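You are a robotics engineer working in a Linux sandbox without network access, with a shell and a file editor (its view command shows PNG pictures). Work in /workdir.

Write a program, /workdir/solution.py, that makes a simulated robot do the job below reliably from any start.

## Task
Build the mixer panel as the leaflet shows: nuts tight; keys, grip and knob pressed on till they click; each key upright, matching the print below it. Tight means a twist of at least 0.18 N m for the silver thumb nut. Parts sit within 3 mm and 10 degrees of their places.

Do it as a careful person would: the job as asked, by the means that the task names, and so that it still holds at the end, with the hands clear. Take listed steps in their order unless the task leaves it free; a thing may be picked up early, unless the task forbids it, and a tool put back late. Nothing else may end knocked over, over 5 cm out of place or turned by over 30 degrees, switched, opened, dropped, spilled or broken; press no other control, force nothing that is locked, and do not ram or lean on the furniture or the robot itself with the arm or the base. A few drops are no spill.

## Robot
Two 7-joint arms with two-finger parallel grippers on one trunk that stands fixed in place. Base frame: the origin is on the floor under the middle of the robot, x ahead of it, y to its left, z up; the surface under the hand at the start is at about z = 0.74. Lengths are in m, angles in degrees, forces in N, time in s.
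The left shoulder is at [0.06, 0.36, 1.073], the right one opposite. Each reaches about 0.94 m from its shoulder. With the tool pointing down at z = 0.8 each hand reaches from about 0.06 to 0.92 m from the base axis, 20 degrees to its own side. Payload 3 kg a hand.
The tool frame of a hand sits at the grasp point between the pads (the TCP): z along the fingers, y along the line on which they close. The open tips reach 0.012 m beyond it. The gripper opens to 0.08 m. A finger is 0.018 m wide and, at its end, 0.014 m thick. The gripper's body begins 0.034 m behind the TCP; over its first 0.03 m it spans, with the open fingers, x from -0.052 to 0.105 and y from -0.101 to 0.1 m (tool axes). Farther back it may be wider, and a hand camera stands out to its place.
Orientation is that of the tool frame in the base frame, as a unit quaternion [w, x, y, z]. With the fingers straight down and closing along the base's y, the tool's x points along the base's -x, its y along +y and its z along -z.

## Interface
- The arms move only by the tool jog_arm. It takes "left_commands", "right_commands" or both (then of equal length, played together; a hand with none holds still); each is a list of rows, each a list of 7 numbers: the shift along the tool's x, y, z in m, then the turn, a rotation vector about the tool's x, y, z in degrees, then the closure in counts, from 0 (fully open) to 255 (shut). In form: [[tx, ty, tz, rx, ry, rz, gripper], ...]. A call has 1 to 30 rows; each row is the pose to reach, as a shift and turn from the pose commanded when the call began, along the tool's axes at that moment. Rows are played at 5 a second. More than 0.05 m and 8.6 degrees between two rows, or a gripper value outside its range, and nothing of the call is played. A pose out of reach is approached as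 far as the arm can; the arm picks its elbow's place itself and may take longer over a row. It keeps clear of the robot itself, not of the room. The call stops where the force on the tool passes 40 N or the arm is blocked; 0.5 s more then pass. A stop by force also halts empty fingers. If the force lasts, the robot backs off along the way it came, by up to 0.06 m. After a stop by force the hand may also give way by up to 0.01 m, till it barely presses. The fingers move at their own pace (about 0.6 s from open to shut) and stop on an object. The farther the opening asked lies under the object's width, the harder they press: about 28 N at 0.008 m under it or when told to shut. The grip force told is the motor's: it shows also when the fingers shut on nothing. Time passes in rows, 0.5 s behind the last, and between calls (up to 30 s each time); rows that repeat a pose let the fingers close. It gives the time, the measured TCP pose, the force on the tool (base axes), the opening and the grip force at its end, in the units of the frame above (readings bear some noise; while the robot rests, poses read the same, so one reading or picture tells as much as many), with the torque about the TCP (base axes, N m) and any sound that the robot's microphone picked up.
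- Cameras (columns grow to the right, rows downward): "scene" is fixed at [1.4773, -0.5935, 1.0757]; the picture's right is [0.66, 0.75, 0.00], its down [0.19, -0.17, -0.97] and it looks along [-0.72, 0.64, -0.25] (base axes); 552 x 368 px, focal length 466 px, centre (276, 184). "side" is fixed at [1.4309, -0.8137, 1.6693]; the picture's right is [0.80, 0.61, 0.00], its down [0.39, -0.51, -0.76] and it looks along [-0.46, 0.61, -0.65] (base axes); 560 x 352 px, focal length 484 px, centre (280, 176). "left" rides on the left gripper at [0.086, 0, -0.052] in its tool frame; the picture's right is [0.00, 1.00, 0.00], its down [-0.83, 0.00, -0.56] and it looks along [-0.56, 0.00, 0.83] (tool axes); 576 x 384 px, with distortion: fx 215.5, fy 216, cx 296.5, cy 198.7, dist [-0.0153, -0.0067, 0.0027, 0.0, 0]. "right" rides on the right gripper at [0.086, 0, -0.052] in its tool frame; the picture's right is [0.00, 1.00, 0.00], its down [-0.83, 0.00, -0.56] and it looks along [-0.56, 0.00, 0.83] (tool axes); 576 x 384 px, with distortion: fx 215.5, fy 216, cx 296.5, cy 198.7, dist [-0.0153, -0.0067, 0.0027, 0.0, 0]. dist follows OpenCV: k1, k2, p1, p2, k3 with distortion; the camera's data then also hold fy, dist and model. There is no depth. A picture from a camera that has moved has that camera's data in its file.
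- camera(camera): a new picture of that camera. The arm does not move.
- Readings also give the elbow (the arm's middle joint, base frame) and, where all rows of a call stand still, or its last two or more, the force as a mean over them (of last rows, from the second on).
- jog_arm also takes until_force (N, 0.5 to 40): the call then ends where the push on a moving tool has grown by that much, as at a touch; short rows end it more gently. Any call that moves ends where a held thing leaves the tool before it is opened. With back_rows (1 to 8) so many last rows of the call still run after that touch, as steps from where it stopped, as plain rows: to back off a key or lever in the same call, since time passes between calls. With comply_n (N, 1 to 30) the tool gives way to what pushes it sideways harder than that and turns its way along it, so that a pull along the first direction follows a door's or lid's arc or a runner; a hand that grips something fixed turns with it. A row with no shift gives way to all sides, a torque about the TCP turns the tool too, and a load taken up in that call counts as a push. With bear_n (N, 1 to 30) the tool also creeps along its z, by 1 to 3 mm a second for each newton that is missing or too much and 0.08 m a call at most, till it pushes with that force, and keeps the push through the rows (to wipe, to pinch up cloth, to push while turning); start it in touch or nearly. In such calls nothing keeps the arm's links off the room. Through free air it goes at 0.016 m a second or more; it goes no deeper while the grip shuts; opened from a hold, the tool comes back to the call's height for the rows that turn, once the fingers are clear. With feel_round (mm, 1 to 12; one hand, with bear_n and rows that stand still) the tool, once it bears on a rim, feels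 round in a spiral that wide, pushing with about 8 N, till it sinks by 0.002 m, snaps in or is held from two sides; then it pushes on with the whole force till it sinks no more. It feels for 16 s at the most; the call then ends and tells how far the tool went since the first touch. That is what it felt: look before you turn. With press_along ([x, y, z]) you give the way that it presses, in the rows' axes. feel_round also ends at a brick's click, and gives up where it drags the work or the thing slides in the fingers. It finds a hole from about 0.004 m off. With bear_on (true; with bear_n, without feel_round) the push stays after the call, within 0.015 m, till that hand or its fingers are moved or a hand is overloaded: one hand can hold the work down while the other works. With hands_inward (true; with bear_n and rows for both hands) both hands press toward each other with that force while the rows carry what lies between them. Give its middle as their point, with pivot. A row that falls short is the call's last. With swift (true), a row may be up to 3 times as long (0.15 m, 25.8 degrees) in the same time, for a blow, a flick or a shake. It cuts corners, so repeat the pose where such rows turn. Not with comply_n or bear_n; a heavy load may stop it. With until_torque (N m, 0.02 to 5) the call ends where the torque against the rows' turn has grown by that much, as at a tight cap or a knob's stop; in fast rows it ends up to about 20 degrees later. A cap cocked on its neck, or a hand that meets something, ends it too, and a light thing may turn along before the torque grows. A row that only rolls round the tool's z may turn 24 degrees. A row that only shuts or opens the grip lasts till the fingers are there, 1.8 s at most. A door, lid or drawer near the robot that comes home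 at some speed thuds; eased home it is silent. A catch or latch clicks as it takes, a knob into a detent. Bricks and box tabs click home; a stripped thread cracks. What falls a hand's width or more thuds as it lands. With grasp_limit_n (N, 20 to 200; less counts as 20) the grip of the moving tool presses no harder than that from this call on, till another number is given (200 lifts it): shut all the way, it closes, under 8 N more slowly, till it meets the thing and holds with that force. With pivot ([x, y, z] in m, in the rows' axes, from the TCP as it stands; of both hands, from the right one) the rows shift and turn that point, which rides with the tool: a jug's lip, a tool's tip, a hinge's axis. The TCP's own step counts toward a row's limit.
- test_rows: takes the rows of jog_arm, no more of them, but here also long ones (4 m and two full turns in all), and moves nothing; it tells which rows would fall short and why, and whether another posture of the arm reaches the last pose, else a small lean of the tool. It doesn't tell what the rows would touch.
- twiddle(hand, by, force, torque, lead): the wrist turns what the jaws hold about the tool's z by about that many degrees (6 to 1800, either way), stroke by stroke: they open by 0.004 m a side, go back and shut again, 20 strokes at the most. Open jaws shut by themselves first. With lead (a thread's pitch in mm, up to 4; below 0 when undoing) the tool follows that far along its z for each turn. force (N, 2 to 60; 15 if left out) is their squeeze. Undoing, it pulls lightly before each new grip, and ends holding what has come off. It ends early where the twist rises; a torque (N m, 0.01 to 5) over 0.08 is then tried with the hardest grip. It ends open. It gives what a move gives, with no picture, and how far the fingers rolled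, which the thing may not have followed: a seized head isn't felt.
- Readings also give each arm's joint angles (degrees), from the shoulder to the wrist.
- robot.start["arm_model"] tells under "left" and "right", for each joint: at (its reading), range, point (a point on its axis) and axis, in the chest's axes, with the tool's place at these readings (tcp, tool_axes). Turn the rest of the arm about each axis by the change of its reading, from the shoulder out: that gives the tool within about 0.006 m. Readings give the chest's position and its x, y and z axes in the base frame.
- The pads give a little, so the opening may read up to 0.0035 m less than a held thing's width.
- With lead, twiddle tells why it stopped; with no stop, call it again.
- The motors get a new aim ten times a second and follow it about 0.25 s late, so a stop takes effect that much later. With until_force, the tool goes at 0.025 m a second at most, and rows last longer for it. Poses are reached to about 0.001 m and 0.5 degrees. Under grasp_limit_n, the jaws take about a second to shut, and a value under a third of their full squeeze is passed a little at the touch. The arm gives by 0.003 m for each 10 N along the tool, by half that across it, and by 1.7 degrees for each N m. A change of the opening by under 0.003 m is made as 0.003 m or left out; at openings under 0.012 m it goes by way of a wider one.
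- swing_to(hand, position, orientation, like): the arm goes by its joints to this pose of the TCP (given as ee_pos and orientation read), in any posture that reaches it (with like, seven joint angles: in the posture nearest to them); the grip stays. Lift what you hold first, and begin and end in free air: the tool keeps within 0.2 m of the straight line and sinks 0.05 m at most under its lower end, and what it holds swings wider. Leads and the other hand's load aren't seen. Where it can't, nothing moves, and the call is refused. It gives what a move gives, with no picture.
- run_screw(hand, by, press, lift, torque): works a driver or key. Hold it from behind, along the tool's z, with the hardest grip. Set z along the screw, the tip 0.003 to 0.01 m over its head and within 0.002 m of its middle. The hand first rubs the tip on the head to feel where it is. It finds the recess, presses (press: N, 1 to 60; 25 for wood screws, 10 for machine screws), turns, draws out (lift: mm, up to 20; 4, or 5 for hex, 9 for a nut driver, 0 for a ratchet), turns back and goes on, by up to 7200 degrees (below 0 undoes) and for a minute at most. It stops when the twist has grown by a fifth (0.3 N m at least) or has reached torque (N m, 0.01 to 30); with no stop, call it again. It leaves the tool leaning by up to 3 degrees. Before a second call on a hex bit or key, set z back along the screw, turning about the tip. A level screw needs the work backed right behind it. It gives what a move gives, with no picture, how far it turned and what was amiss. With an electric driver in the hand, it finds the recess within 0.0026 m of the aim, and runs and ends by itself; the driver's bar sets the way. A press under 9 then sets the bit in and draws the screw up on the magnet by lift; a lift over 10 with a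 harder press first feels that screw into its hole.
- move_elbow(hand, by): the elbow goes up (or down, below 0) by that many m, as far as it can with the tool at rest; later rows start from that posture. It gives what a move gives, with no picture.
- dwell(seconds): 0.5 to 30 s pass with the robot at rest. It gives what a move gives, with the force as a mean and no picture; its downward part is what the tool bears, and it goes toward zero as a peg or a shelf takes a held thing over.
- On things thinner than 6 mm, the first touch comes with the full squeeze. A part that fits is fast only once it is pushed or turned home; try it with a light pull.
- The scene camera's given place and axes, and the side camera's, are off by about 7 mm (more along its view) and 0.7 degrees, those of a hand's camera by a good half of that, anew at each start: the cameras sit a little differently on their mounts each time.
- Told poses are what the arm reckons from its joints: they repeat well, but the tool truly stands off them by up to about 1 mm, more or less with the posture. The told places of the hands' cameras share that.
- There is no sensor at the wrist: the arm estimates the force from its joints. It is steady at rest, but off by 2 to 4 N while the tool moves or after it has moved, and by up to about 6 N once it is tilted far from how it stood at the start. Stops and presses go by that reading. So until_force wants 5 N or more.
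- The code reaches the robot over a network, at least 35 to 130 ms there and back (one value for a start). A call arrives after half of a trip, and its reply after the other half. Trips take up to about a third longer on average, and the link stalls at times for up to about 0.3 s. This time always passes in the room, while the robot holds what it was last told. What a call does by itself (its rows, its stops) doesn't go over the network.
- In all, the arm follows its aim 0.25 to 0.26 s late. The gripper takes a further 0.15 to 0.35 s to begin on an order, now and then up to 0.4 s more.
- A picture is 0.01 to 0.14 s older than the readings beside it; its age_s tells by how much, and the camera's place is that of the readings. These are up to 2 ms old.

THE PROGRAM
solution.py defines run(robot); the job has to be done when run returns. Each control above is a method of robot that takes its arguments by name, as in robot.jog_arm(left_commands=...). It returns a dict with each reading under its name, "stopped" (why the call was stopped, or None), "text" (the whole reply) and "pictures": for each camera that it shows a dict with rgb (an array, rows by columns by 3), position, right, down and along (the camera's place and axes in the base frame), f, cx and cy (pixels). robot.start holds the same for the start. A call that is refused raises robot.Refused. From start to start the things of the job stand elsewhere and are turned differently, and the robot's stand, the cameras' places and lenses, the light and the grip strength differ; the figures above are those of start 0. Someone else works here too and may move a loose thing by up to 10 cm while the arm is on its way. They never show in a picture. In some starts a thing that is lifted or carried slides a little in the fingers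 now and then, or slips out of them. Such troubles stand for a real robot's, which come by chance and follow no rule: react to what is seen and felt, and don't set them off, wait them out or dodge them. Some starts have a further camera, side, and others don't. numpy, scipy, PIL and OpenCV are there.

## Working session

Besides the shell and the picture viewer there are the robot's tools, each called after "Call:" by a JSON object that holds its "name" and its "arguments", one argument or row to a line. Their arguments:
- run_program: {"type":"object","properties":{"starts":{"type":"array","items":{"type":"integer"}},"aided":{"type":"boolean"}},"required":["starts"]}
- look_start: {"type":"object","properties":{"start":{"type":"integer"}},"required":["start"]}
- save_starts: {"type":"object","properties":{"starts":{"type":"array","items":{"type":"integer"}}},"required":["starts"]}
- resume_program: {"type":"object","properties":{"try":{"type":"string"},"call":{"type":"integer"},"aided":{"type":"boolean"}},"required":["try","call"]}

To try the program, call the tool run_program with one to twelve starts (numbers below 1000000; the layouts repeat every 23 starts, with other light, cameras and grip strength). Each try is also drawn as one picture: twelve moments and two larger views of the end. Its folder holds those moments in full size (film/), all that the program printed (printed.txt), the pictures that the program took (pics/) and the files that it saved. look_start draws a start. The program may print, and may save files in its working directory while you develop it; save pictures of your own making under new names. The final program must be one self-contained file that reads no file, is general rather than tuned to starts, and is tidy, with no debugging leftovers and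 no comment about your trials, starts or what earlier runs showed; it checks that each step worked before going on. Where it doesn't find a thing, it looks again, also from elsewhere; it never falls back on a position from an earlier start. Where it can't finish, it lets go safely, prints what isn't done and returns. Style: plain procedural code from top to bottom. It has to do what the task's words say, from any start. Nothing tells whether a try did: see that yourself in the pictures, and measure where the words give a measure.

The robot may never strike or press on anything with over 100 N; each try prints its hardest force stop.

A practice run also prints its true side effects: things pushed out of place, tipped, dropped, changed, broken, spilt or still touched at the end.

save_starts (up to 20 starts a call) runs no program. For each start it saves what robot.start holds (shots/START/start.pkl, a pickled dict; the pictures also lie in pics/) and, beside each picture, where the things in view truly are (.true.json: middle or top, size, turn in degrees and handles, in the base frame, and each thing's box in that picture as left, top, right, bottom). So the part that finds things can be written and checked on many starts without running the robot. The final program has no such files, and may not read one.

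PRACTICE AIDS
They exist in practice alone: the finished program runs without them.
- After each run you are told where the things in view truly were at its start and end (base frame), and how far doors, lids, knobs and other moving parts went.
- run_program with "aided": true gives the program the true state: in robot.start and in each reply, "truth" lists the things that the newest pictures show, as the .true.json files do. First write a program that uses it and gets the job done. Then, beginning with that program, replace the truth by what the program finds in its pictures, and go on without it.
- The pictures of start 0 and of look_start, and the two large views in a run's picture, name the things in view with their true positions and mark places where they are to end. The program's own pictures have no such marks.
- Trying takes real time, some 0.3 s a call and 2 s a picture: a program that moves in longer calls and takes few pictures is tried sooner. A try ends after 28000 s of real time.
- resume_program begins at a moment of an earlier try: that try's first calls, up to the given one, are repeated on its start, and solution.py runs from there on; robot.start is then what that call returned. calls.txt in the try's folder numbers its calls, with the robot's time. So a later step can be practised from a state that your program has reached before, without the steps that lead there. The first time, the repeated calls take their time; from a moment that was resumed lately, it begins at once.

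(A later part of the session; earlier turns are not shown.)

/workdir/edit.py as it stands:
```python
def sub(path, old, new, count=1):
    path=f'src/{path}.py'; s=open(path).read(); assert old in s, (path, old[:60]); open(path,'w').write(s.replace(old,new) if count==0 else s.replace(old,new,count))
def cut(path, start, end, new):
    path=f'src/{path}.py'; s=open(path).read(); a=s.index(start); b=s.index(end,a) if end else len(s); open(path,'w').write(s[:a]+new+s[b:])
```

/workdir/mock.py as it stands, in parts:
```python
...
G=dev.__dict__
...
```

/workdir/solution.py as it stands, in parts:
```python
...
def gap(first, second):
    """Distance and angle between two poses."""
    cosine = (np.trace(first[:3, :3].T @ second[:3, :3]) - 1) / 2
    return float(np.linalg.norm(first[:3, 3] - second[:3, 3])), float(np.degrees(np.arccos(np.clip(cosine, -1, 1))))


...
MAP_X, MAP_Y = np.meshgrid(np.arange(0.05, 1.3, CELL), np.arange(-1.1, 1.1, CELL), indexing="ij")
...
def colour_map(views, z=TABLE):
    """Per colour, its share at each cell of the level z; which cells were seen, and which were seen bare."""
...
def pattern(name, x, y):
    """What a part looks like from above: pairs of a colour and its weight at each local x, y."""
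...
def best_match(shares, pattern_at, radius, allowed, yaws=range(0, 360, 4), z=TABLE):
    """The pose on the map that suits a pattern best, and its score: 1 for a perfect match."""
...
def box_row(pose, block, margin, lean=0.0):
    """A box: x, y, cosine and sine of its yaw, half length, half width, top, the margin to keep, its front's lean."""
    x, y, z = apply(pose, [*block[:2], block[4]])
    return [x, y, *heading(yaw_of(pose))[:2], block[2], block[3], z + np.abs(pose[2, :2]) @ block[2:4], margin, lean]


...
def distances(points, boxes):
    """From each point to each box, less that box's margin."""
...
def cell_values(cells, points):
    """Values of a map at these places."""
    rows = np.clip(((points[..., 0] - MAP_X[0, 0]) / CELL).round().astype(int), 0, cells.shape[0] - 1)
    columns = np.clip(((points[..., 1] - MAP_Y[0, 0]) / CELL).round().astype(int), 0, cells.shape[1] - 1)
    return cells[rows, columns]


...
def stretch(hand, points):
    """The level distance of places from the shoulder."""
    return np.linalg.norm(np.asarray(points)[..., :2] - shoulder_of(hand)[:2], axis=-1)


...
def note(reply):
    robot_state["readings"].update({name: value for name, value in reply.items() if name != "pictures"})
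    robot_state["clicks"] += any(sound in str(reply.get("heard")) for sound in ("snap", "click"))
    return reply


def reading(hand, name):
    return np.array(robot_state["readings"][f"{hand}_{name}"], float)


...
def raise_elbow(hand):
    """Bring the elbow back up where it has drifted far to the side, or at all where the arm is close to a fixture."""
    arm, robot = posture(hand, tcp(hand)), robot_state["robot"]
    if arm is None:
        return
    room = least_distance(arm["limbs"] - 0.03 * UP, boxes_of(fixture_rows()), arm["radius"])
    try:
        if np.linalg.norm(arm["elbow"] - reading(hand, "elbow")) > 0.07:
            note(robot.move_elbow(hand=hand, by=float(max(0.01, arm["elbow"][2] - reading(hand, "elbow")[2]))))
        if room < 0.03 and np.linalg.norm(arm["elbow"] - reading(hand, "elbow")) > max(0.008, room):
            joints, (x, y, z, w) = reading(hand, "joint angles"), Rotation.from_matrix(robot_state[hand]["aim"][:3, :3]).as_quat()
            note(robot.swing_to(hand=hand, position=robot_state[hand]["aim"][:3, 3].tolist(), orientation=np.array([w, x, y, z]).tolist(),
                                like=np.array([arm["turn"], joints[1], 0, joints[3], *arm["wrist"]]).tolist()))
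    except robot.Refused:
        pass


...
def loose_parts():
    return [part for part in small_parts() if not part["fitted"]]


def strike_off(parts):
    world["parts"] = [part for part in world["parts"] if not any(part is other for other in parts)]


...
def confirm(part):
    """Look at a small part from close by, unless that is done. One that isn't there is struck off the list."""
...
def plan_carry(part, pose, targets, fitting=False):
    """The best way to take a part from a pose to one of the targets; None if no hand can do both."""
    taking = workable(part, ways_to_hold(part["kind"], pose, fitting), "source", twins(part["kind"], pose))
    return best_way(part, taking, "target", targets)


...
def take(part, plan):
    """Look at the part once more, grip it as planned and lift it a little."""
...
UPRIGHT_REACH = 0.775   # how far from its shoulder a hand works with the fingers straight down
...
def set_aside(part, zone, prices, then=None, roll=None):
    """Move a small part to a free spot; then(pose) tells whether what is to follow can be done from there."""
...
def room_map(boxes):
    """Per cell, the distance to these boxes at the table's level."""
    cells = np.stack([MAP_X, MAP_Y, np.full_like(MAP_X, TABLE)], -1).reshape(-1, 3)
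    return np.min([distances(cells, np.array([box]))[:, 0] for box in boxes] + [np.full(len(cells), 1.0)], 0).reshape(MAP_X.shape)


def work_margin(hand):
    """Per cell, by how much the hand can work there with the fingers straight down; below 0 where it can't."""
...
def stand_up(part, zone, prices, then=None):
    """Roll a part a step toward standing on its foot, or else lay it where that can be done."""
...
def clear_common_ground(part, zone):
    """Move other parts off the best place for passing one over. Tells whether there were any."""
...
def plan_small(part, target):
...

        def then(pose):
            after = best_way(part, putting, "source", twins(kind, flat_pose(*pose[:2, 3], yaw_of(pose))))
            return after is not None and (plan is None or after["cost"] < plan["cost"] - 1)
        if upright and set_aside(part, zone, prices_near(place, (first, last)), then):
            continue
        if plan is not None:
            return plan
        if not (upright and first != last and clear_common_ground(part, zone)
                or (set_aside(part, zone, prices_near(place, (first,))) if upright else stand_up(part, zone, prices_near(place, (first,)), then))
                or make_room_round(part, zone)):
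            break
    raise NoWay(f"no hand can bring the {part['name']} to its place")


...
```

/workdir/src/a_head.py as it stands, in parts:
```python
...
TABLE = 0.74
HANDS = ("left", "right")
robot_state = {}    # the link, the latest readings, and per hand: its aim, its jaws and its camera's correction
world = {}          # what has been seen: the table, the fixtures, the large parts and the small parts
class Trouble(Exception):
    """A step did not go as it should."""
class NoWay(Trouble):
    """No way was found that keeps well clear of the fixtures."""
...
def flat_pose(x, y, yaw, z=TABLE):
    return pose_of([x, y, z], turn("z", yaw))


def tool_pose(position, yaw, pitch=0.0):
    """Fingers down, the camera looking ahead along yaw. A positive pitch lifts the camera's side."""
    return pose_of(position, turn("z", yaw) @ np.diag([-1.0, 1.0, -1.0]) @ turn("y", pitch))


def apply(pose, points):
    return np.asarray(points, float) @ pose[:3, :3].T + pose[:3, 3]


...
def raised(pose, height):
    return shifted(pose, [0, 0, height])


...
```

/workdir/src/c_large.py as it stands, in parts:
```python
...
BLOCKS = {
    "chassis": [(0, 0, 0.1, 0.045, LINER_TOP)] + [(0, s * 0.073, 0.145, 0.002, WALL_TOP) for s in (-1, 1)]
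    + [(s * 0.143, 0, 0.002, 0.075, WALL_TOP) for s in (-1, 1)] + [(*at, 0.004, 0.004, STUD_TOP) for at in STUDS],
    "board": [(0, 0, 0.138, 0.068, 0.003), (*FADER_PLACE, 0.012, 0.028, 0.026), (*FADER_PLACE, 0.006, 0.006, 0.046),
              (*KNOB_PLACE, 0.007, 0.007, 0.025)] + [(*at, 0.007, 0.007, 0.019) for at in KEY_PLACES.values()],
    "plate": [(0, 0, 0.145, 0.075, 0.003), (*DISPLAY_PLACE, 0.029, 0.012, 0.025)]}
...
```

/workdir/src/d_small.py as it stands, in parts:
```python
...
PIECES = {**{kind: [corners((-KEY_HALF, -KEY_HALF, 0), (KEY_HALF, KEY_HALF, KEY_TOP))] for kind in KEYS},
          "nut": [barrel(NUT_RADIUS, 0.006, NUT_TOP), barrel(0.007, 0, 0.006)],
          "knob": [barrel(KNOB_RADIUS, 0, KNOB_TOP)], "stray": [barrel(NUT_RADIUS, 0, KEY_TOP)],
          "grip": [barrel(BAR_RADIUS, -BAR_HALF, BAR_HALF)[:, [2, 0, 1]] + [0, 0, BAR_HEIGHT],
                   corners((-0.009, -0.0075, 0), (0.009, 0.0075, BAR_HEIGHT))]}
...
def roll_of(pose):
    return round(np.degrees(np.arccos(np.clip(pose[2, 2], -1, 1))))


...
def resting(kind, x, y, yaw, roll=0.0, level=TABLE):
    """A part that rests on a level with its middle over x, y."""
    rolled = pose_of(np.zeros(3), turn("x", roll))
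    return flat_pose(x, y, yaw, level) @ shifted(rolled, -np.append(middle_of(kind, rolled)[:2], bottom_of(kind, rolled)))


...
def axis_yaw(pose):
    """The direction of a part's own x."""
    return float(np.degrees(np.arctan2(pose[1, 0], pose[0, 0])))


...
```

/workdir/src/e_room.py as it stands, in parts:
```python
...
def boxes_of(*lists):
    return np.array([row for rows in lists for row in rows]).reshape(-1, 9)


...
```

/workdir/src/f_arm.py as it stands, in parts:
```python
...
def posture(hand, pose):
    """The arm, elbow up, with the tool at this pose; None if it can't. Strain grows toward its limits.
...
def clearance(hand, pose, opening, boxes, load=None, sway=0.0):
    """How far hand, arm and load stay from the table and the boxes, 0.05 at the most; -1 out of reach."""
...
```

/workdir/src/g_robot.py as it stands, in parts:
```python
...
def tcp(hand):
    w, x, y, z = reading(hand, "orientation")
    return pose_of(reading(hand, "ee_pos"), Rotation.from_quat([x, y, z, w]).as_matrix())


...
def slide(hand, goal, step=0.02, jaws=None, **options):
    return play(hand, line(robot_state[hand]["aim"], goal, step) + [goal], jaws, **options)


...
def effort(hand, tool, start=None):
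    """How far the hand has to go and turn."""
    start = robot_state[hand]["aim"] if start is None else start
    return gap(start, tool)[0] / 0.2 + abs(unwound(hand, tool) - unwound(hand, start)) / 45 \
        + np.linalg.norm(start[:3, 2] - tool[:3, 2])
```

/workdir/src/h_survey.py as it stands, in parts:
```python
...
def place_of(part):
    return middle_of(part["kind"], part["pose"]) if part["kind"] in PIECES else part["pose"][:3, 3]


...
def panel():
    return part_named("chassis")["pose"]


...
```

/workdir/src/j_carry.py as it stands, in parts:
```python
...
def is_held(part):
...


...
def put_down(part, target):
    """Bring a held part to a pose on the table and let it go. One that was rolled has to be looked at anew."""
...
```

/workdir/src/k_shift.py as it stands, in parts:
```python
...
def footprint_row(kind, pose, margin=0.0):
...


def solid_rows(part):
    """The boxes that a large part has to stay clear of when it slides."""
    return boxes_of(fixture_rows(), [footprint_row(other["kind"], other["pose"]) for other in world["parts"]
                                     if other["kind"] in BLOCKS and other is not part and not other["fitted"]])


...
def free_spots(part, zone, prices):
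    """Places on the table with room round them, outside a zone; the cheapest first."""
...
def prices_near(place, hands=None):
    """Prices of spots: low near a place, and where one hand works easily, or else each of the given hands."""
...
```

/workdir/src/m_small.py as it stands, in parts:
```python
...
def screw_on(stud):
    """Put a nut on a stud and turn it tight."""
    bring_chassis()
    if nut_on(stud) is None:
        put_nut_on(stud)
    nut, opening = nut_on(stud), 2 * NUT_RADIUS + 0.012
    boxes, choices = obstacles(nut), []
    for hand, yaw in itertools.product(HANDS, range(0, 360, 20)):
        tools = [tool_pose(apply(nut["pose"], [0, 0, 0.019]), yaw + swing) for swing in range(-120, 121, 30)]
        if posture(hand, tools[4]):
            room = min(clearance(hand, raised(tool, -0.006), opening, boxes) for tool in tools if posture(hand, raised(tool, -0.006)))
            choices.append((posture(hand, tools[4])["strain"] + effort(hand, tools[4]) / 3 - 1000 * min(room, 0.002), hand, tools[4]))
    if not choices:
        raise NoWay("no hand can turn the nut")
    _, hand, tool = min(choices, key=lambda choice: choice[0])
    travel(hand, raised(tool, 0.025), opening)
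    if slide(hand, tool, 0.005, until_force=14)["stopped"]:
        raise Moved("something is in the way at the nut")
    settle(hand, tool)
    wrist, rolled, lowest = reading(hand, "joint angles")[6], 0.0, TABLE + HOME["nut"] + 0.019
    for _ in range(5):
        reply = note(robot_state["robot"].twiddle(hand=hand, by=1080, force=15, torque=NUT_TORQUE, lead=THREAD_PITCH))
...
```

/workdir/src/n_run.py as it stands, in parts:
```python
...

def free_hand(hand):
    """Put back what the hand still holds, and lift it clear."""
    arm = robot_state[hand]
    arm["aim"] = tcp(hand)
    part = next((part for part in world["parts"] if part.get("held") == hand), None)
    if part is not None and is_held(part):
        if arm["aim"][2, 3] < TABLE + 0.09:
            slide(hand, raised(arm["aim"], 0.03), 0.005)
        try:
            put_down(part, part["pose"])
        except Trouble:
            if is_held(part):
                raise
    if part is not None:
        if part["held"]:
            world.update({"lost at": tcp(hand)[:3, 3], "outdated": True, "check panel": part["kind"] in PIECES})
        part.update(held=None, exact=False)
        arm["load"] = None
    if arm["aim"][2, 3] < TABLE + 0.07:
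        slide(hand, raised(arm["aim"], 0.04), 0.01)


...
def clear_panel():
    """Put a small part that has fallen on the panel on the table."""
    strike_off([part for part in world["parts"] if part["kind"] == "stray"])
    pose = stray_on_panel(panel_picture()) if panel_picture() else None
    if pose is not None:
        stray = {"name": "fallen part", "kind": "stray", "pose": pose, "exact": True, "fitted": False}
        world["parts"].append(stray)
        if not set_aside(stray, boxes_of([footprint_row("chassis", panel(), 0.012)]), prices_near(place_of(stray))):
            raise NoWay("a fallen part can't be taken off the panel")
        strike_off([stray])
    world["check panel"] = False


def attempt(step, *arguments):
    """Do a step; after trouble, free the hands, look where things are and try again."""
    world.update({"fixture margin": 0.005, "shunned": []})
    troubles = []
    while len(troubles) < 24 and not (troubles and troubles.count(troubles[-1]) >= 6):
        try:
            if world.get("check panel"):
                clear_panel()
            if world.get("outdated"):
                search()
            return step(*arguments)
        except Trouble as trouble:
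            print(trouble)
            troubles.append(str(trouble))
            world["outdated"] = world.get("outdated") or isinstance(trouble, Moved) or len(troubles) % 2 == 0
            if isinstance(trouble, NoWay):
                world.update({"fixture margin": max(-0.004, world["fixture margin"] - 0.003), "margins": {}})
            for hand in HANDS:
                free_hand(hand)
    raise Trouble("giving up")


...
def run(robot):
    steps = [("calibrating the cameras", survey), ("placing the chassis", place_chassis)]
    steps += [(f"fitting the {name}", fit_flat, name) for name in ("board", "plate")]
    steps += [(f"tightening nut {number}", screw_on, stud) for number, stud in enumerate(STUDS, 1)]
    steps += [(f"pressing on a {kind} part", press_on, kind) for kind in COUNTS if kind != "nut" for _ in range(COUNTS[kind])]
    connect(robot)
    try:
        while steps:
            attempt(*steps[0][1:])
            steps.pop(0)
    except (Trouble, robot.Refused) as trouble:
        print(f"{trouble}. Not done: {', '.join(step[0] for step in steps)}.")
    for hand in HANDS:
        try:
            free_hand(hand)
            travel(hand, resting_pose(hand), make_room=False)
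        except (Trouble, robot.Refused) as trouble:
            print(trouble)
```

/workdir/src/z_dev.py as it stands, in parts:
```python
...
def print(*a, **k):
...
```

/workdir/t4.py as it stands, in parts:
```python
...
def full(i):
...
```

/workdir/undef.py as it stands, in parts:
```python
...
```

```bash
cd /workdir && sed -n 110,216p src/d_small.py | grep -n -A8 "def axis_yaw\|def resting\|def middle_of" ; grep -n -A6 "def place_of\|def panel()\|def part_named\|def obstacles" src/*.py | cut -c1-170; cat t4.py; cat mock.py | head -60
```

```text
8:def resting(kind, x, y, yaw, roll=0.0, level=TABLE):
9-    """A part that rests on a level with its middle over x, y."""
10-    rolled = pose_of(np.zeros(3), turn("x", roll))
11-    return flat_pose(x, y, yaw, level) @ shifted(rolled, -np.append(middle_of(kind, rolled)[:2], bottom_of(kind, rolled)))
12-
13-
14:def middle_of(kind, pose):
15-    points = np.vstack(PIECES[kind])
16-    return apply(pose, (points.min(0) + points.max(0)) / 2)
17-
18-
19-def bottom_of(kind, pose):
20-    return apply(pose, np.vstack(PIECES[kind]))[:, 2].min()
21-
22-
23:def axis_yaw(pose):
24-    """The direction of a part's own x."""
25-    return float(np.degrees(np.arctan2(pose[1, 0], pose[0, 0])))
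26-
27-
28-def fit_resting(view, kind, place, roll, level=TABLE):
29-    """The pose of a part that rests about there with this roll, and its overlap."""
30-    if kind in KEYS:
31-        yaws = (0, 30, 60)
src/e_room.py:43:def obstacles(*ignored):
src/e_room.py-44-    """The boxes that stand for the room and for all parts but these and those in a hand."""
src/e_room.py-45-    return boxes_of(fixture_rows(), neighbour_rows(), *(part_rows(part) for part in world["parts"]
src/e_room.py-46-                                                        if not part.get("held") and not any(part is other for other in ignored)))
src/e_room.py-47-
src/e_room.py-48-
src/e_room.py-49-def distances(points, boxes):
--
src/h_survey.py:5:def part_named(name):
src/h_survey.py-6-    return next((part for part in world["parts"] if part["name"] == name), None)
src/h_survey.py-7-
src/h_survey.py-8-
src/h_survey.py-9-def small_parts():
src/h_survey.py-10-    return [part for part in world["parts"] if part["kind"] in PIECES]
src/h_survey.py-11-
--
src/h_survey.py:13:def place_of(part):
src/h_survey.py-14-    return middle_of(part["kind"], part["pose"]) if part["kind"] in PIECES else part["pose"][:3, 3]
src/h_survey.py-15-
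src/h_survey.py-16-
src/h_survey.py-17-def covered_boxes():
src/h_survey.py-18-    """The boxes in whose pictures no loose small part is to be looked for."""
src/h_survey.py-19-    rows = fixture_rows()
--
src/h_survey.py:29:def panel():
src/h_survey.py-30-    return part_named("chassis")["pose"]
src/h_survey.py-31-
src/h_survey.py-32-
src/h_survey.py-33-def seat(x, y, z):
src/h_survey.py-34-    return panel() @ pose_of([x, y, z])
src/h_survey.py-35-
import mock, sys, traceback, dev, plot, io, contextlib
from mock import *
G['fit_outline']=lambda v,k,p,*a:(p,1)
Mock.twiddle=lambda s,**k: dict(s.reply(),text='twist',stopped='the twist at the wrist rose to the torque asked for')
_route=route; N={}
def rt(*a):
    r=_route(*a)
    if r is None: pickle.dump((world,{k:v for k,v in robot_state.items() if k!='robot'},a),open(f'v/route{N["i"]}.pkl','wb'))
    return r
G['route']=rt
_take=take
def tk(*a): N['takes']+=1; return _take(*a)
G['take']=tk
def full(i):
    if os.path.exists(f'worlds/{i}.pkl'):
        m=mock(1); w=pickle.load(open(f'worlds/{i}.pkl','rb')); world.clear(); world.update(w); return m
    m=mock(i); keep=dict(world); V=survey_views(i); world.update(keep)
    for k in ('red','green'):
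        for n,p in enumerate(p for p in small_parts() if p['kind']==k): p['name']=f'{k} {n+1}'
    S=spot_small(V[:8],covered_boxes())
    for kind in ('grip','knob','yellow'):
        at=[p for k,p in S if k==kind]
        if at: world['parts'].append(dict(kind=kind,name=kind,pose=resting(kind,*at[0][:2],i*37,90*(kind=='grip')),exact=True,fitted=False))
    return m
def job(i,m):
    N.update(i=i,takes=0)
    steps=[('chassis',bring_chassis),('board',lambda:fit_flat('board')),('plate',lambda:fit_flat('plate'))]
    steps+=[('nut',lambda s=s:screw_on(s)) for s in STUDS]+[(k,lambda k=k:press_on(k)) for k in ['red']*4+['green']*4+['yellow','white','knob','grip']]
    out=[]; T=time.time()
    for name,f in steps:
        t0=time.time(); c=N['takes']; buf=io.StringIO()
        def g():
            try: f()
            except Trouble:
                if not buf.getvalue(): plot.plot(name=f'map{i}'); pickle.dump((world,{k:v for k,v in robot_state.items() if k!='robot'}),open(f'v/fail{i}.pkl','wb'))
                if buf.getvalue().count('\n')>=3: raise KeyError
                raise
        try:
            with contextlib.redirect_stdout(buf): attempt(g)
            if N['takes']-c!=1 or time.time()-t0>6: out.append(f'{name[:3]}{N["takes"]-c}/{time.time()-t0:.0f}')
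            if buf.getvalue(): out.append(f'[{buf.getvalue().strip()}]'.replace('\n',';'))
        except (Trouble,KeyError) as e: out.append(f'FAIL {name}: {set(buf.getvalue().splitlines())}'); break
    print(i,panel()[:2,3].round(2),round(yaw_of(panel())),'calls',m.calls,'takes',N['takes'],f'{time.time()-T:.0f}s',*out,flush=True)
if __name__=='__main__':
  for i in map(int,sys.argv[1:]): job(i,full(i))
# kinematic mock: no vision, parts are where the world says
import dev
from dev import *
from t1 import setup
import sys, traceback
G=dev.__dict__
class Mock:
    Refused=RuntimeError
    def __init__(s): s.calls=0; s.t=0; s.pose={h:resting_pose(h) for h in HANDS}; s.open={h:.08 for h in HANDS}
    def reply(s):
        r=dict(stopped=None,clock=s.t,text='')
        for h in HANDS:
            x,y,z,w=Rotation.from_matrix(s.pose[h][:3,:3]).as_quat(); a=posture(h,s.pose[h])
            r.update({h+'_ee_pos':s.pose[h][:3,3],h+'_orientation':[w,x,y,z],h+'_opening':s.open[h],h+'_elbow':a['elbow'] if a else np.zeros(3),h+'_wrist_force':[0,0,0],h+'_grip_force':0,h+'_joint angles':[0]*7})
        return r
    def jog_arm(s,**k):
        h='left' if 'left_commands' in k else 'right'; rows=np.array(k[h+'_commands']); s.calls+=1; s.t+=.2*len(rows)+.6
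        d=np.diff(np.vstack([np.zeros(6),rows[:,:6]]),axis=0)
        assert np.linalg.norm(d[:,:3],axis=1).max()<=.05,'row too long'
        s.pose[h]=nudged(robot_state[h]['aim'],np.r_[rows[-1,:3],np.radians(rows[-1,3:6])])
        want=.08*(1-rows[-1,6]/255); st=[f.name for f in traceback.extract_stack()]
        s.open[h]=want
        if 'set_jaws' in st and 'take' in st or robot_state[h]['load'] is not None: s.open[h]=want+.0105
        return dict(s.reply(),heard='snap' if 'bear_n' in k else None)
def mock(i):
    setup(i); m=Mock(); world['shunned']=[]; world['fixture margin']=0.005
    robot_state.update(robot=m,readings=m.reply(),clicks=0)
    for h in HANDS: robot_state[h].update(jaws=.08,load=None,correction=None,mounts=[],view=VIEW)
    return m
VIEW=survey_views(1)[0]
G['look']=lambda hand: VIEW
for n in ('measure_small','measure_large','measure_panel'): G[n]=lambda *a: None
G['measure_in_hand']=lambda *a: 1
G['fit_edges']=lambda v,m,p,*a,**k:(p,1,None)
G['search']=lambda: world.update(outdated=False)
def _ex(p):
    look_from(*best_vantage(p)); p.update(exact=True); p['name']=p['name'] or p['kind']
G['examine']=_ex
G['closer_looks']=lambda p: []
G['log']=lambda *a: None; G['mm']=G['brief']=lambda *a:''
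_put=put_down
def _pd(part,target):
    _put(part,target)
    if part['kind'] in PIECES and not part['exact']:
        r={10:0,22:0,0:0,45:45,112:90,107:90}[roll_of(target)]
        part['pose']=resting(part['kind'],*place_of(part)[:2],axis_yaw(part['pose']),r)
G['put_down']=_pd
```

```bash
cd /workdir && cat src/e_room.py | sed -n 1,60p && cat src/h_survey.py | sed -n 17,192p
```

```text
# ---------------------------------------------------------------- what stands in the room

def box_row(pose, block, margin, lean=0.0):
    """A box: x, y, cosine and sine of its yaw, half length, half width, top, the margin to keep, its front's lean."""
    x, y, z = apply(pose, [*block[:2], block[4]])
    return [x, y, *heading(yaw_of(pose))[:2], block[2], block[3], z + np.abs(pose[2, :2]) @ block[2:4], margin, lean]


def bounds_row(points, top, margin):
    (x, y), (length, width), yaw = cv2.minAreaRect(np.asarray(points, np.float32)[:, :2] * 1000)
    return [x / 1000, y / 1000, *heading(yaw)[:2], length / 2000, width / 2000, top, margin, 0.0]


def boxes_of(*lists):
    return np.array([row for rows in lists for row in rows]).reshape(-1, 9)


def fixture_rows():
    return [box_row(pose, (0, 0, *FIXTURES[colour][:3]), world["fixture margin"], FIXTURES[colour][3])
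            for colour, pose in world.get("fixtures", [])]


def part_rows(part):
    if part["kind"] in BLOCKS:
        return [box_row(part["pose"], block, 0.001 if part["exact"] or part["fitted"] else 0.005) for block in BLOCKS[part["kind"]]]
    if part["exact"]:
        points = apply(part["pose"], np.vstack(PIECES[part["kind"]]))
        return [bounds_row(points, points[:, 2].max(), 0.001 * (world["fixture margin"] > 0))]
    half = 0.022 if part["kind"] == "grip" else 0.013
    return [box_row(flat_pose(*middle_of(part["kind"], part["pose"])[:2], 0), (0, 0, half, half, 0.02), 0.003)]


def neighbour_rows():
    """Boxes to the left and right of the table, where other benches and their things may stand."""
    if "inland" not in world:
        return []
    top = MAP_Y[0, world["inland"].any(0)]
    return [box_row(flat_pose(0.8, y, 0), (0, 0, 0.6, 0.3, 0.15), 0) for y in (top.min() - 0.37, top.max() + 0.37)]


def obstacles(*ignored):
    """The boxes that stand for the room and for all parts but these and those in a hand."""
    return boxes_of(fixture_rows(), neighbour_rows(), *(part_rows(part) for part in world["parts"]
                                                        if not part.get("held") and not any(part is other for other in ignored)))


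def distances(points, boxes):
    """From each point to each box, less that box's margin."""
    x, y = points[:, :1] - boxes[:, 0], points[:, 1:2] - boxes[:, 1]
    ahead, setback = x * boxes[:, 2] + y * boxes[:, 3], boxes[:, 8] * (np.minimum(points[:, 2:3], boxes[:, 6]) - TABLE)
    beyond = np.stack([np.maximum((ahead + setback - boxes[:, 4]) / np.hypot(1, boxes[:, 8]), -ahead - boxes[:, 4]),
                       np.abs(y * boxes[:, 2] - x * boxes[:, 3]) - boxes[:, 5], points[:, 2:3] - boxes[:, 6]])
    return np.sqrt((beyond.clip(0) ** 2).sum(0)) + beyond.max(0).clip(None, 0) - boxes[:, 7]


def least_distance(points, boxes, radii=0.0):
    """The least distance between balls and boxes, 0.05 at the most."""
    middle = (points.min(0) + points.max(0)) / 2
def covered_boxes():
    """The boxes in whose pictures no loose small part is to be looked for."""
    rows = fixture_rows()
    for part in world["parts"]:
        if part["kind"] in BLOCKS:
            top = WALL_TOP if part["kind"] == "chassis" else 0.003
            rows += part_rows(part) + [box_row(part["pose"], (0, 0, *HALF_SIZE[part["kind"]], top), 0)]
        elif part["fitted"]:
            rows += part_rows(part)
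    return boxes_of(rows)


def panel():
    return part_named("chassis")["pose"]


def seat(x, y, z):
    return panel() @ pose_of([x, y, z])


def nut_on(stud):
    return next((part for part in small_parts() if part["fitted"] and part["kind"] == "nut"
                 and np.linalg.norm(apply(inverse(panel()), place_of(part))[:2] - stud) < 0.01), None)


def top_layer():
    return next(part for part in map(part_named, reversed(BLOCKS)) if part and (part["fitted"] or part["kind"] == "chassis"))


def flats_left():
    return [part for part in map(part_named, HANDLES) if part and not part["fitted"]]


def lies_on_panel(part):
    points = apply(inverse(panel()) @ part["pose"], outline(0, 0, *HALF_SIZE[part["kind"]], 0, 0.02)[:, :3])
    return within(*points.T[:2], (0, 0, *HALF_SIZE["chassis"]), -0.015).any() or gap(part["pose"], panel())[0] < 0.06


def move_panel(pose):
    """Enter the chassis' pose; what is fitted moves with it."""
    change = flat_pose(*pose[:2, 3], yaw_of(pose)) @ inverse(panel())
    for part in world["parts"]:
        if part["fitted"] or part["kind"] == "chassis":
            part["pose"] = change @ part["pose"]


def overview():
    """Views of the whole table from high above."""
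    views, near = [], min(HANDS, key=lambda hand: gap(robot_state[hand]["aim"], resting_pose(hand))[0] < 0.02)
    for hand in sorted(HANDS, key=lambda hand: hand != near):
        for x, y, pitch in ((0.74, 0.22, 3), (0.52, 0.33, 25)):
            travel(hand, tool_pose([x, y * SIDE[hand], 1.12], 0, pitch), WIDE_OPEN, make_room="inland" in world)
            views.append(look(hand))
    return views


def map_room(views):
    shares = colour_map(views)
    table = spot_table(shares)
    world.update(inland=ndimage.distance_transform_edt(table) * CELL, fixtures=spot_fixtures(views, shares, table), margins={})


def list_large(views):
    """Enter the panel and the large parts that are not yet on it. Gives the names of those not found."""
    missing = []
    for name in reversed(BLOCKS):
        part = part_named(name)
        of_panel = part is not None and (part["fitted"] or name == "chassis")
        if of_panel and (part is not top_layer() or any(map(lies_on_panel, flats_left()))):
            continue
        level = part["pose"][2, 3] if of_panel else TABLE
        pose, score = best_match(colour_map(views, level), lambda x, y: pattern(name, x, y), 0.19, world["inland"] > 0.02, z=level)
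        if of_panel and gap(pose, part["pose"])[1] > 90:
            pose = pose @ flat_pose(0, 0, 180, 0)
        if score < 0.42:
            missing.append(name)
        elif part is None:
            world["parts"].append({"name": name, "kind": name, "pose": pose, "exact": False, "fitted": False})
        elif gap(pose, part["pose"])[0] > 0.012 or gap(pose, part["pose"])[1] > 6:
            move_panel(pose) if of_panel else part.update(pose=pose)
            part["exact"] = False
    return missing


def loose_parts():
    return [part for part in small_parts() if not part["fitted"]]


def strike_off(parts):
    world["parts"] = [part for part in world["parts"] if not any(part is other for other in parts)]


def list_small(views, anew=True):
    """Enter the loose small parts in these views; what is known of one that has not moved is kept."""
    unseen = loose_parts()
    for kind, place in spot_small(views, covered_boxes()):
        same = [part for part in loose_parts() if np.linalg.norm(place_of(part)[:2] - place[:2]) < 0.012
                and (part["kind"] == kind or part["exact"] and part["kind"] in LOOKALIKES.get(kind, ()))]
        known = max(same, key=lambda part: part["exact"], default=None)
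        unseen = [part for part in unseen if part is not known]
        if not same:
            world["parts"].append({"name": None, "kind": kind, "pose": resting(kind, *place[:2], 0), "exact": False,
                                   "fitted": False})
    strike_off(unseen if anew else [])


def closer_looks(place):
    """Views from lower down that cover the table piece by piece, beginning near a place."""
    spots = np.stack([MAP_X, MAP_Y, np.full_like(MAP_X, TABLE)], -1)[10::36, 4::48].reshape(-1, 3)
    for spot in sorted(spots[cell_values(world["inland"], spots) > 0], key=lambda spot: np.linalg.norm(spot - place)):
        choices = [(slant / 15 + strain + effort(hand, tool) / 2, hand, tool)
                   for hand in HANDS for tool, slant, strain in vantage_points(hand, spot, (0.28,))]
        if choices and distances(spot[None], boxes_of(fixture_rows())).min(initial=1) > -0.04:
            yield look_from(*min(choices, key=lambda choice: choice[0])[1:])


def search():
    """Look over the table and list all parts anew."""
    views = overview()
    map_room(views)
    missing = list_large(views)
    for view in closer_looks(np.array([0.8, 0.0, TABLE])) if missing else ():
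        views.append(view)
        missing = list_large(views)
        if not missing:
            break
    if missing:
        raise Trouble(f"not found: {', '.join(missing)}")
    list_small(views)
    world["outdated"] = False


def spot_near(views, part, level=None):
    """A rough pose of a large part that lies at most a hand's width from where it was."""
    near = np.hypot(MAP_X - part["pose"][0, 3], MAP_Y - part["pose"][1, 3]) < 0.13
    yaws = np.arange(-87, 88, 3) + yaw_of(part["pose"])
    yaws = yaws if part["fitted"] or part["kind"] == "chassis" else np.r_[yaws, yaws + 180]
    level = part["pose"][2, 3] if level is None else level
    return best_match(colour_map(views, level), lambda x, y: pattern(part["kind"], x, y), 0.19, near, yaws, level)[0]


def calibrate(hand):
    """Find how this hand's camera truly sits, from views all round the nearest flat part."""
    for part in sorted(map(part_named, ("plate", "board")), key=lambda p: np.linalg.norm(place_of(p) - shoulder_of(hand))):
        points = apply(part["pose"], EDGES[part["kind"]][::5, :3])
        choices = [(tool, strain + 6 * (1 - in_picture(hand, tool, points)))
                   for tool, _, strain in vantage_points(hand, place_of(part), (0.17, 0.24))
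                   if in_picture(hand, tool, points) > 0.55]
        chosen = []
        while choices and len(chosen) < 6:
            chosen.append(max(choices, key=lambda c: min([100] + [gap(c[0], tool)[1] + 150 * gap(c[0], tool)[0]
                                                                 for tool in chosen]) - 8 * c[1])[0])
        views, guesses = [], []
        for tool in sorted(chosen, key=lambda tool: posture(hand, tool)["roll"]):
            views.append(look_from(hand, tool))
            guesses.append(spot_near(views[-1:], part))
        robot_state[hand]["correction"] = solve_mount(views, part["kind"], guesses) if views else None
        if robot_state[hand]["correction"] is not None:
            views = [view_of(hand, view["picture"]) for view in views]
            part["pose"] = fit_edges(views, EDGES[part["kind"]], spot_near(views, part))[0]
            return
        if any(gap(guess, part["pose"])[0] > 0.035 for guess in guesses[-1:]):
            raise Moved(f"the {part['name']} is not where it was")
    raise Trouble(f"the {hand} hand's camera could not be calibrated")


def survey():
    """Map the room, calibrate both cameras and list the parts."""
    if not world["parts"]:
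        for hand in HANDS:
            slide(hand, raised(tcp(hand), max(0.0, 1.12 - tcp(hand)[2, 3])), jaws=WIDE_OPEN)
        search()
    for hand in HANDS[::-1]:
        if robot_state[hand]["correction"] is None:
            calibrate(hand)
    search()
```

```bash
cd /workdir && cp -r src bak/src_1430 && cat > e_fix.py <<'EOF'
from edit import *
# the crash: the pose for turning the nut has to be in reach at both heights
cut('m_small', '    for hand, yaw in itertools.product(HANDS, range(0, 360, 20)):\n        tools = [tool_pose(apply(nut', '    if not choices:\n        raise NoWay("no hand can turn',
'''    for hand, yaw in itertools.product(HANDS, range(0, 360, 20)):
        tool = tool_pose(apply(nut["pose"], [0, 0, 0.019]), yaw)
        if posture(hand, tool) and posture(hand, raised(tool, -0.006)):
            swept = [raised(tool, -0.006) @ flat_pose(0, 0, swing, 0) for swing in range(-120, 121, 30)]
            room = min(clearance(hand, pose, opening, boxes) for pose in swept if posture(hand, pose))
            choices.append((posture(hand, tool)["strain"] + effort(hand, tool) / 3 - 1000 * min(room, 0.002), hand, tool))
''')
sub('m_small', 'boxes_of([footprint_row("chassis", panel(), 0.012)])', 'panel_zone()', 0)
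sub('n_run', 'boxes_of([footprint_row("chassis", panel(), 0.012)])', 'panel_zone()', 0)
sub('k_shift', 'def solid_rows(part):', '''def panel_zone():
    return boxes_of([footprint_row("chassis", panel(), 0.012)])


def solid_rows(part):''')
sub('h_survey', '    if not world["parts"]:\n        for hand in HANDS:', '    if not all(map(part_named, BLOCKS)):\n        for hand in HANDS:')
# putting back
cut('n_run', 'def free_hand(hand):', '    if part is not None:\n        if part["held"]:',
'''def setbacks():
    """What may spoil a step: trouble, a refused call, or a picture or a plan that can't be worked out."""
    return Trouble, robot_state["robot"].Refused, ValueError, IndexError, cv2.error


def put_back(part):
    """Put a held part where it came from, or else on a free spot nearby."""
    kind, pose, targets = part["kind"], part["pose"], [part["pose"]]
    if kind in PIECES:
        spots = free_spots(part, panel_zone(), prices_near(place_of(part), [part["held"]]))
        targets += [resting(kind, *spot[:2], axis_yaw(pose), roll_of(pose)) for spot in itertools.islice(spots, 5)]
    for target in targets:
        try:
            return put_down(part, target)
        except Trouble:
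            if not is_held(part):
                return
    raise Trouble(f"the {part['name']} can't be put down")


def free_hand(hand):
    """Put back what the hand still holds, and lift it clear."""
    arm = robot_state[hand]
    arm["aim"] = tcp(hand)
    part = next((part for part in world["parts"] if part.get("held") == hand), None)
    if part is not None and is_held(part):
        if arm["aim"][2, 3] < TABLE + 0.09:
            slide(hand, raised(arm["aim"], 0.03), 0.005)
        put_back(part)
''')
sub('n_run', '        except Trouble as trouble:\n            print(trouble)\n            troubles', '        except setbacks() as trouble:\n            print(trouble)\n            troubles')
sub('n_run', 'except (Trouble, robot.Refused) as trouble:', 'except setbacks() as trouble:', 0)
EOF
python3 e_fix.py && awk 'length>130 {print FILENAME":"FNR": "$0}' src/[a-y]_*.py
```

```text
src/e_room.py:27:         return [box_row(part["pose"], block, 0.001 if part["exact"] or part["fitted"] else 0.005) for block in BLOCKS[part["kind"]]]
src/f_arm.py:72:     strain = (max(0.0, span - 0.66) / 0.04) ** 2 + (max(0.0, abs(roll + 45) - 110) / 35) ** 2 + (twist / 50) ** 2 + (swing / 0.4) ** 2
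src/g_robot.py:89:             note(robot.swing_to(hand=hand, position=robot_state[hand]["aim"][:3, 3].tolist(), orientation=np.array([w, x, y, z]).tolist(),
src/h_survey.py:88:         pose, score = best_match(colour_map(views, level), lambda x, y: pattern(name, x, y), 0.19, world["inland"] > 0.02, z=level)
src/i_inspect.py:145:     strike_off([other for other in loose_parts() if other is not part and np.linalg.norm(place_of(other) - place_of(part)) < 0.013])
src/j_carry.py:46:         leans = [(pitch, cant, 0.006 + 0.00015 * abs(cant) + shallow, short) for pitch in range(-24, 53, 6) for cant in (-10, 0, 10)
src/j_carry.py:51:     return [(tool, width, cost) for tool, width, cost, deep in found if deep or kind not in KEYS or abs(wrap(yaw_of(tool), 90)) < 10]
src/j_carry.py:134:     if gap(source, plan["source"])[0] > 0.02 or gap(source, plan["source"])[1] > 20 or clearance(hand, tool, opening, others) < -0.001:
src/k_shift.py:90:         if np.linalg.norm(place_of(other) - place) < 0.06 and (not confirm(other) or set_aside(other, around, prices_near(place))):
src/k_shift.py:131:         world["margins"][hand] = np.min([ndimage.map_coordinates(coarse, np.indices(MAP_X.shape) / 5, order=1, mode="nearest") - 0.01,
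src/k_shift.py:189:         yaw = states[:, 2] + (lever[:, 0] * pulls[:, 1] - lever[:, 1] * pulls[:, 0]) / 2 / (SLIDING_RADIUS ** 2 + (lever ** 2).sum(1))
src/k_shift.py:227:             ends.append((parent, move, np.full(len(move), count), states, cost + 0.04 * count + 8 * (reach - 0.78).clip(0), swept))
src/m_small.py:15:         for part in sorted(loose_parts(), key=lambda part: (part["kind"] != kind, np.linalg.norm(place_of(part) - panel()[:3, 3]))):
src/m_small.py:64:     merits = np.minimum(distances(spots, zone).min(1) - 0.025, np.minimum(*(cell_values(work_margin(hand), spots) for hand in HANDS)))
src/m_small.py:97:                 or (set_aside(part, zone, prices_near(place, (first,))) if upright else stand_up(part, zone, prices_near(place, (first,)), then))
```

```bash
cd /workdir && cat > e_wrap.py <<'EOF'
from edit import *
sub('e_room','''        return [box_row(part["pose"], block, 0.001 if part["exact"] or part["fitted"] else 0.005) for block in BLOCKS[part["kind"]]]''',
'''        margin = 0.001 if part["exact"] or part["fitted"] else 0.005
        return [box_row(part["pose"], block, margin) for block in BLOCKS[part["kind"]]]''')
sub('f_arm','''/ 35) ** 2 + (twist / 50) ** 2 + (swing / 0.4) ** 2''','''/ 35) ** 2 \\
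        + (twist / 50) ** 2 + (swing / 0.4) ** 2''')
sub('g_robot','''            joints, (x, y, z, w) = reading(hand, "joint angles"), Rotation.from_matrix(robot_state[hand]["aim"][:3, :3]).as_quat()
            note(robot.swing_to(hand=hand, position=robot_state[hand]["aim"][:3, 3].tolist(), orientation=np.array([w, x, y, z]).tolist(),''',
'''            aim, joints = robot_state[hand]["aim"], reading(hand, "joint angles")
            x, y, z, w = Rotation.from_matrix(aim[:3, :3]).as_quat().tolist()
            note(robot.swing_to(hand=hand, position=aim[:3, 3].tolist(), orientation=[w, x, y, z],''')
sub('h_survey','''        pose, score = best_match(colour_map(views, level), lambda x, y: pattern(name, x, y), 0.19, world["inland"] > 0.02, z=level)''',
'''        pose, score = best_match(colour_map(views, level), lambda x, y: pattern(name, x, y), 0.19,
                                 world["inland"] > 0.02, z=level)''')
sub('i_inspect','''    strike_off([other for other in loose_parts() if other is not part and np.linalg''','''    strike_off([other for other in loose_parts()
                if other is not part and np.linalg''')
sub('j_carry','''shallow, short) for pitch in range(-24, 53, 6) for cant in (-10, 0, 10)''','''shallow, short)
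                 for pitch in range(-24, 53, 6) for cant in (-10, 0, 10)''')
sub('j_carry','''deep in found if deep or kind''','''deep in found
            if deep or kind''')
sub('j_carry','''    if gap(source, plan["source"])[0] > 0.02 or gap(source, plan["source"])[1] > 20 or clearance''','''    distance, angle = gap(source, plan["source"])
    if distance > 0.02 or angle > 20 or clearance''')
sub('k_shift','''< 0.06 and (not confirm(other) or set_aside(other, around''','''< 0.06 \\
                and (not confirm(other) or set_aside(other, around''')
sub('k_shift','''        world["margins"][hand] = np.min([ndimage.map_coordinates(coarse, np.indices(MAP_X.shape) / 5, order=1, mode="nearest") - 0.01,
                                        UPRIGHT_REACH - stretch(hand, cells), stretch(hand, cells) - 0.3, MAP_X - 0.27,
                                        room_map(fixtures) - 0.068], 0)''',
'''        arm_room = ndimage.map_coordinates(coarse, np.indices(MAP_X.shape) / 5, order=1, mode="nearest")
        world["margins"][hand] = np.min([arm_room - 0.01, UPRIGHT_REACH - stretch(hand, cells), stretch(hand, cells) - 0.3,
                                         MAP_X - 0.27, room_map(fixtures) - 0.068], 0)''')
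sub('k_shift','''        yaw = states[:, 2] + (lever[:, 0] * pulls[:, 1] - lever[:, 1] * pulls[:, 0]) / 2 / (SLIDING''','''        moment = lever[:, 0] * pulls[:, 1] - lever[:, 1] * pulls[:, 0]
        yaw = states[:, 2] + moment / 2 / (SLIDING''')
sub('k_shift','''            ends.append((parent, move, np.full(len(move), count), states, cost + 0.04 * count + 8 * (reach - 0.78).clip(0), swept))''',
'''            price = cost + 0.04 * count + 8 * (reach - 0.78).clip(0)
            ends.append((parent, move, np.full(len(move), count), states, price, swept))''')
sub('m_small','''        for part in sorted(loose_parts(), key=lambda part: (part["kind"] != kind, np.linalg.norm(place_of(part) - panel()[:3, 3]))):''',
'''        middle = panel()[:3, 3]
        for part in sorted(loose_parts(), key=lambda part: (part["kind"] != kind, np.linalg.norm(place_of(part) - middle))):''')
sub('m_small','''    merits = np.minimum(distances(spots, zone).min(1) - 0.025, np.minimum(*(cell_values(work_margin(hand), spots) for hand in HANDS)))''',
'''    merits = np.min([distances(spots, zone).min(1) - 0.025] + [cell_values(work_margin(hand), spots) for hand in HANDS], 0)''')
sub('m_small','''        if not (upright and first != last and clear_common_ground(part, zone)
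                or (set_aside(part, zone, prices_near(place, (first,))) if upright else stand_up(part, zone, prices_near(place, (first,)), then))''',
'''        prices = prices_near(place, (first,))
        if not (upright and first != last and clear_common_ground(part, zone)
                or (set_aside(part, zone, prices) if upright else stand_up(part, zone, prices, then))''')
EOF
python3 e_wrap.py && ./build.sh && python3 undef.py && awk 'length>130' solution.py | wc -l; cat build.sh; head -20 dev.py; nproc; (for i in 5 3 21 12; do timeout 500 python3 t4.py $i & done; wait)
```

```text
undefined set() unused {'run'}
0
#!/bin/sh
# ./build.sh [extra files]: solution.py = the sources + extras
cd /workdir; cat src/[a-y]_*.py "$@" > solution.py; python -m py_compile solution.py
import pickle,json,glob,os,time
for _f in sorted(glob.glob('/workdir/src/[a-y]_*.py')): exec(compile(open(_f).read(),_f,'exec'))
STARTS=(1,2,3,5,8,12,14,16,20,23)
def truth(i):
    th={}
    for f in glob.glob(f'/workdir/shots/{i%23}/pics/*.true.json'):
        for t in json.load(open(f))['things']: th[(t['name'],tuple(t['centre']))]=t
    return list(th.values())
def survey_views(i):
    world.clear(); world.update({'fixture margin':0.005},parts=[],shunned=[])
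    return [make_view(p,h,0.08,None) for h,r,p in pickle.load(open(f'/workdir/runs/008_start{i}/survey.pkl','rb'))]
def show(ims,cols,name='a'):
    ims=list(ims)
    while len(ims)%cols: ims.append(np.zeros_like(ims[0]))
    cv2.imwrite(f'/workdir/v/{name}.png',np.vstack([np.hstack(ims[i:i+cols]) for i in range(0,len(ims),cols)])[...,::-1].astype(np.uint8))
def dots(v,P,im=None,col=(255,0,255),s=1):
    im=cv2.resize(v['rgb'],None,fx=s,fy=s,interpolation=cv2.INTER_CUBIC) if im is None else im
    for u in project(v,P): cv2.circle(im,tuple(int(x) for x in np.clip((u+0.5)*s,-9999,9999)),1,col,-1)
    return im
def shot(run,n):
2
21 [ 0.69 -0.03] -84 calls 376 takes 30 63s cha0/4 nut2/6 nut2/4 red2/3 red2/4 red2/3 gre3/5 yel2/4 whi2/3 kno2/3 gri3/8
3 [ 0.7  -0.29] -124 calls 378 takes 30 73s cha6/26 pla3/11 nut2/3 kno2/2 gri3/8
5 [0.69 0.11] -88 calls 403 takes 30 74s cha6/39 red2/3 red2/3 red2/2 gre3/3 gri2/2
12 [ 0.75 -0.28] 96 calls 518 takes 43 102s cha4/31 boa3/13 pla3/16 nut7/18 [a small part can't be moved out of the way] nut2/1 nut2/2 red2/1 red2/1 red2/2 gre2/1 yel2/1 whi2/5 kno2/1 gri3/4
```

```bash
cd /workdir && cat > t50.py <<'EOF'
from t4 import *
m=full(5); N.update(i=5,takes=0)
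for kind in ('red','grip','nut'):
    part=min((p for p in loose_parts() if p['kind']==kind),key=lambda p:min(stretch(h,place_of(p)) for h in HANDS))
    confirm(part)
    plan=plan_carry(part,part['pose'],[part['pose']]); take(part,plan); before=place_of(part)
    _t=travel; c=[0]
    def tv(*a,**k):
        c[0]+=1
        if c[0]==1: raise NoWay('x')
        return _t(*a,**k)
    G['travel']=tv
    free_hand(plan['hand']); G['travel']=_t
    print(kind,before.round(3),place_of(part).round(3),part['held'],c,roll_of(part['pose']))
EOF
python3 t50.py; cp solution.py bak/final_1445.py; cp -r src bak/src_1445
```

```text
red [ 0.59  -0.304  0.748] [ 0.68  -0.275  0.748] None [2] 0
grip [0.638 0.009 0.748] [0.68  0.055 0.748] None [2] 90
nut [0.633 0.372 0.748] [0.65  0.385 0.748] None [2] 0
```

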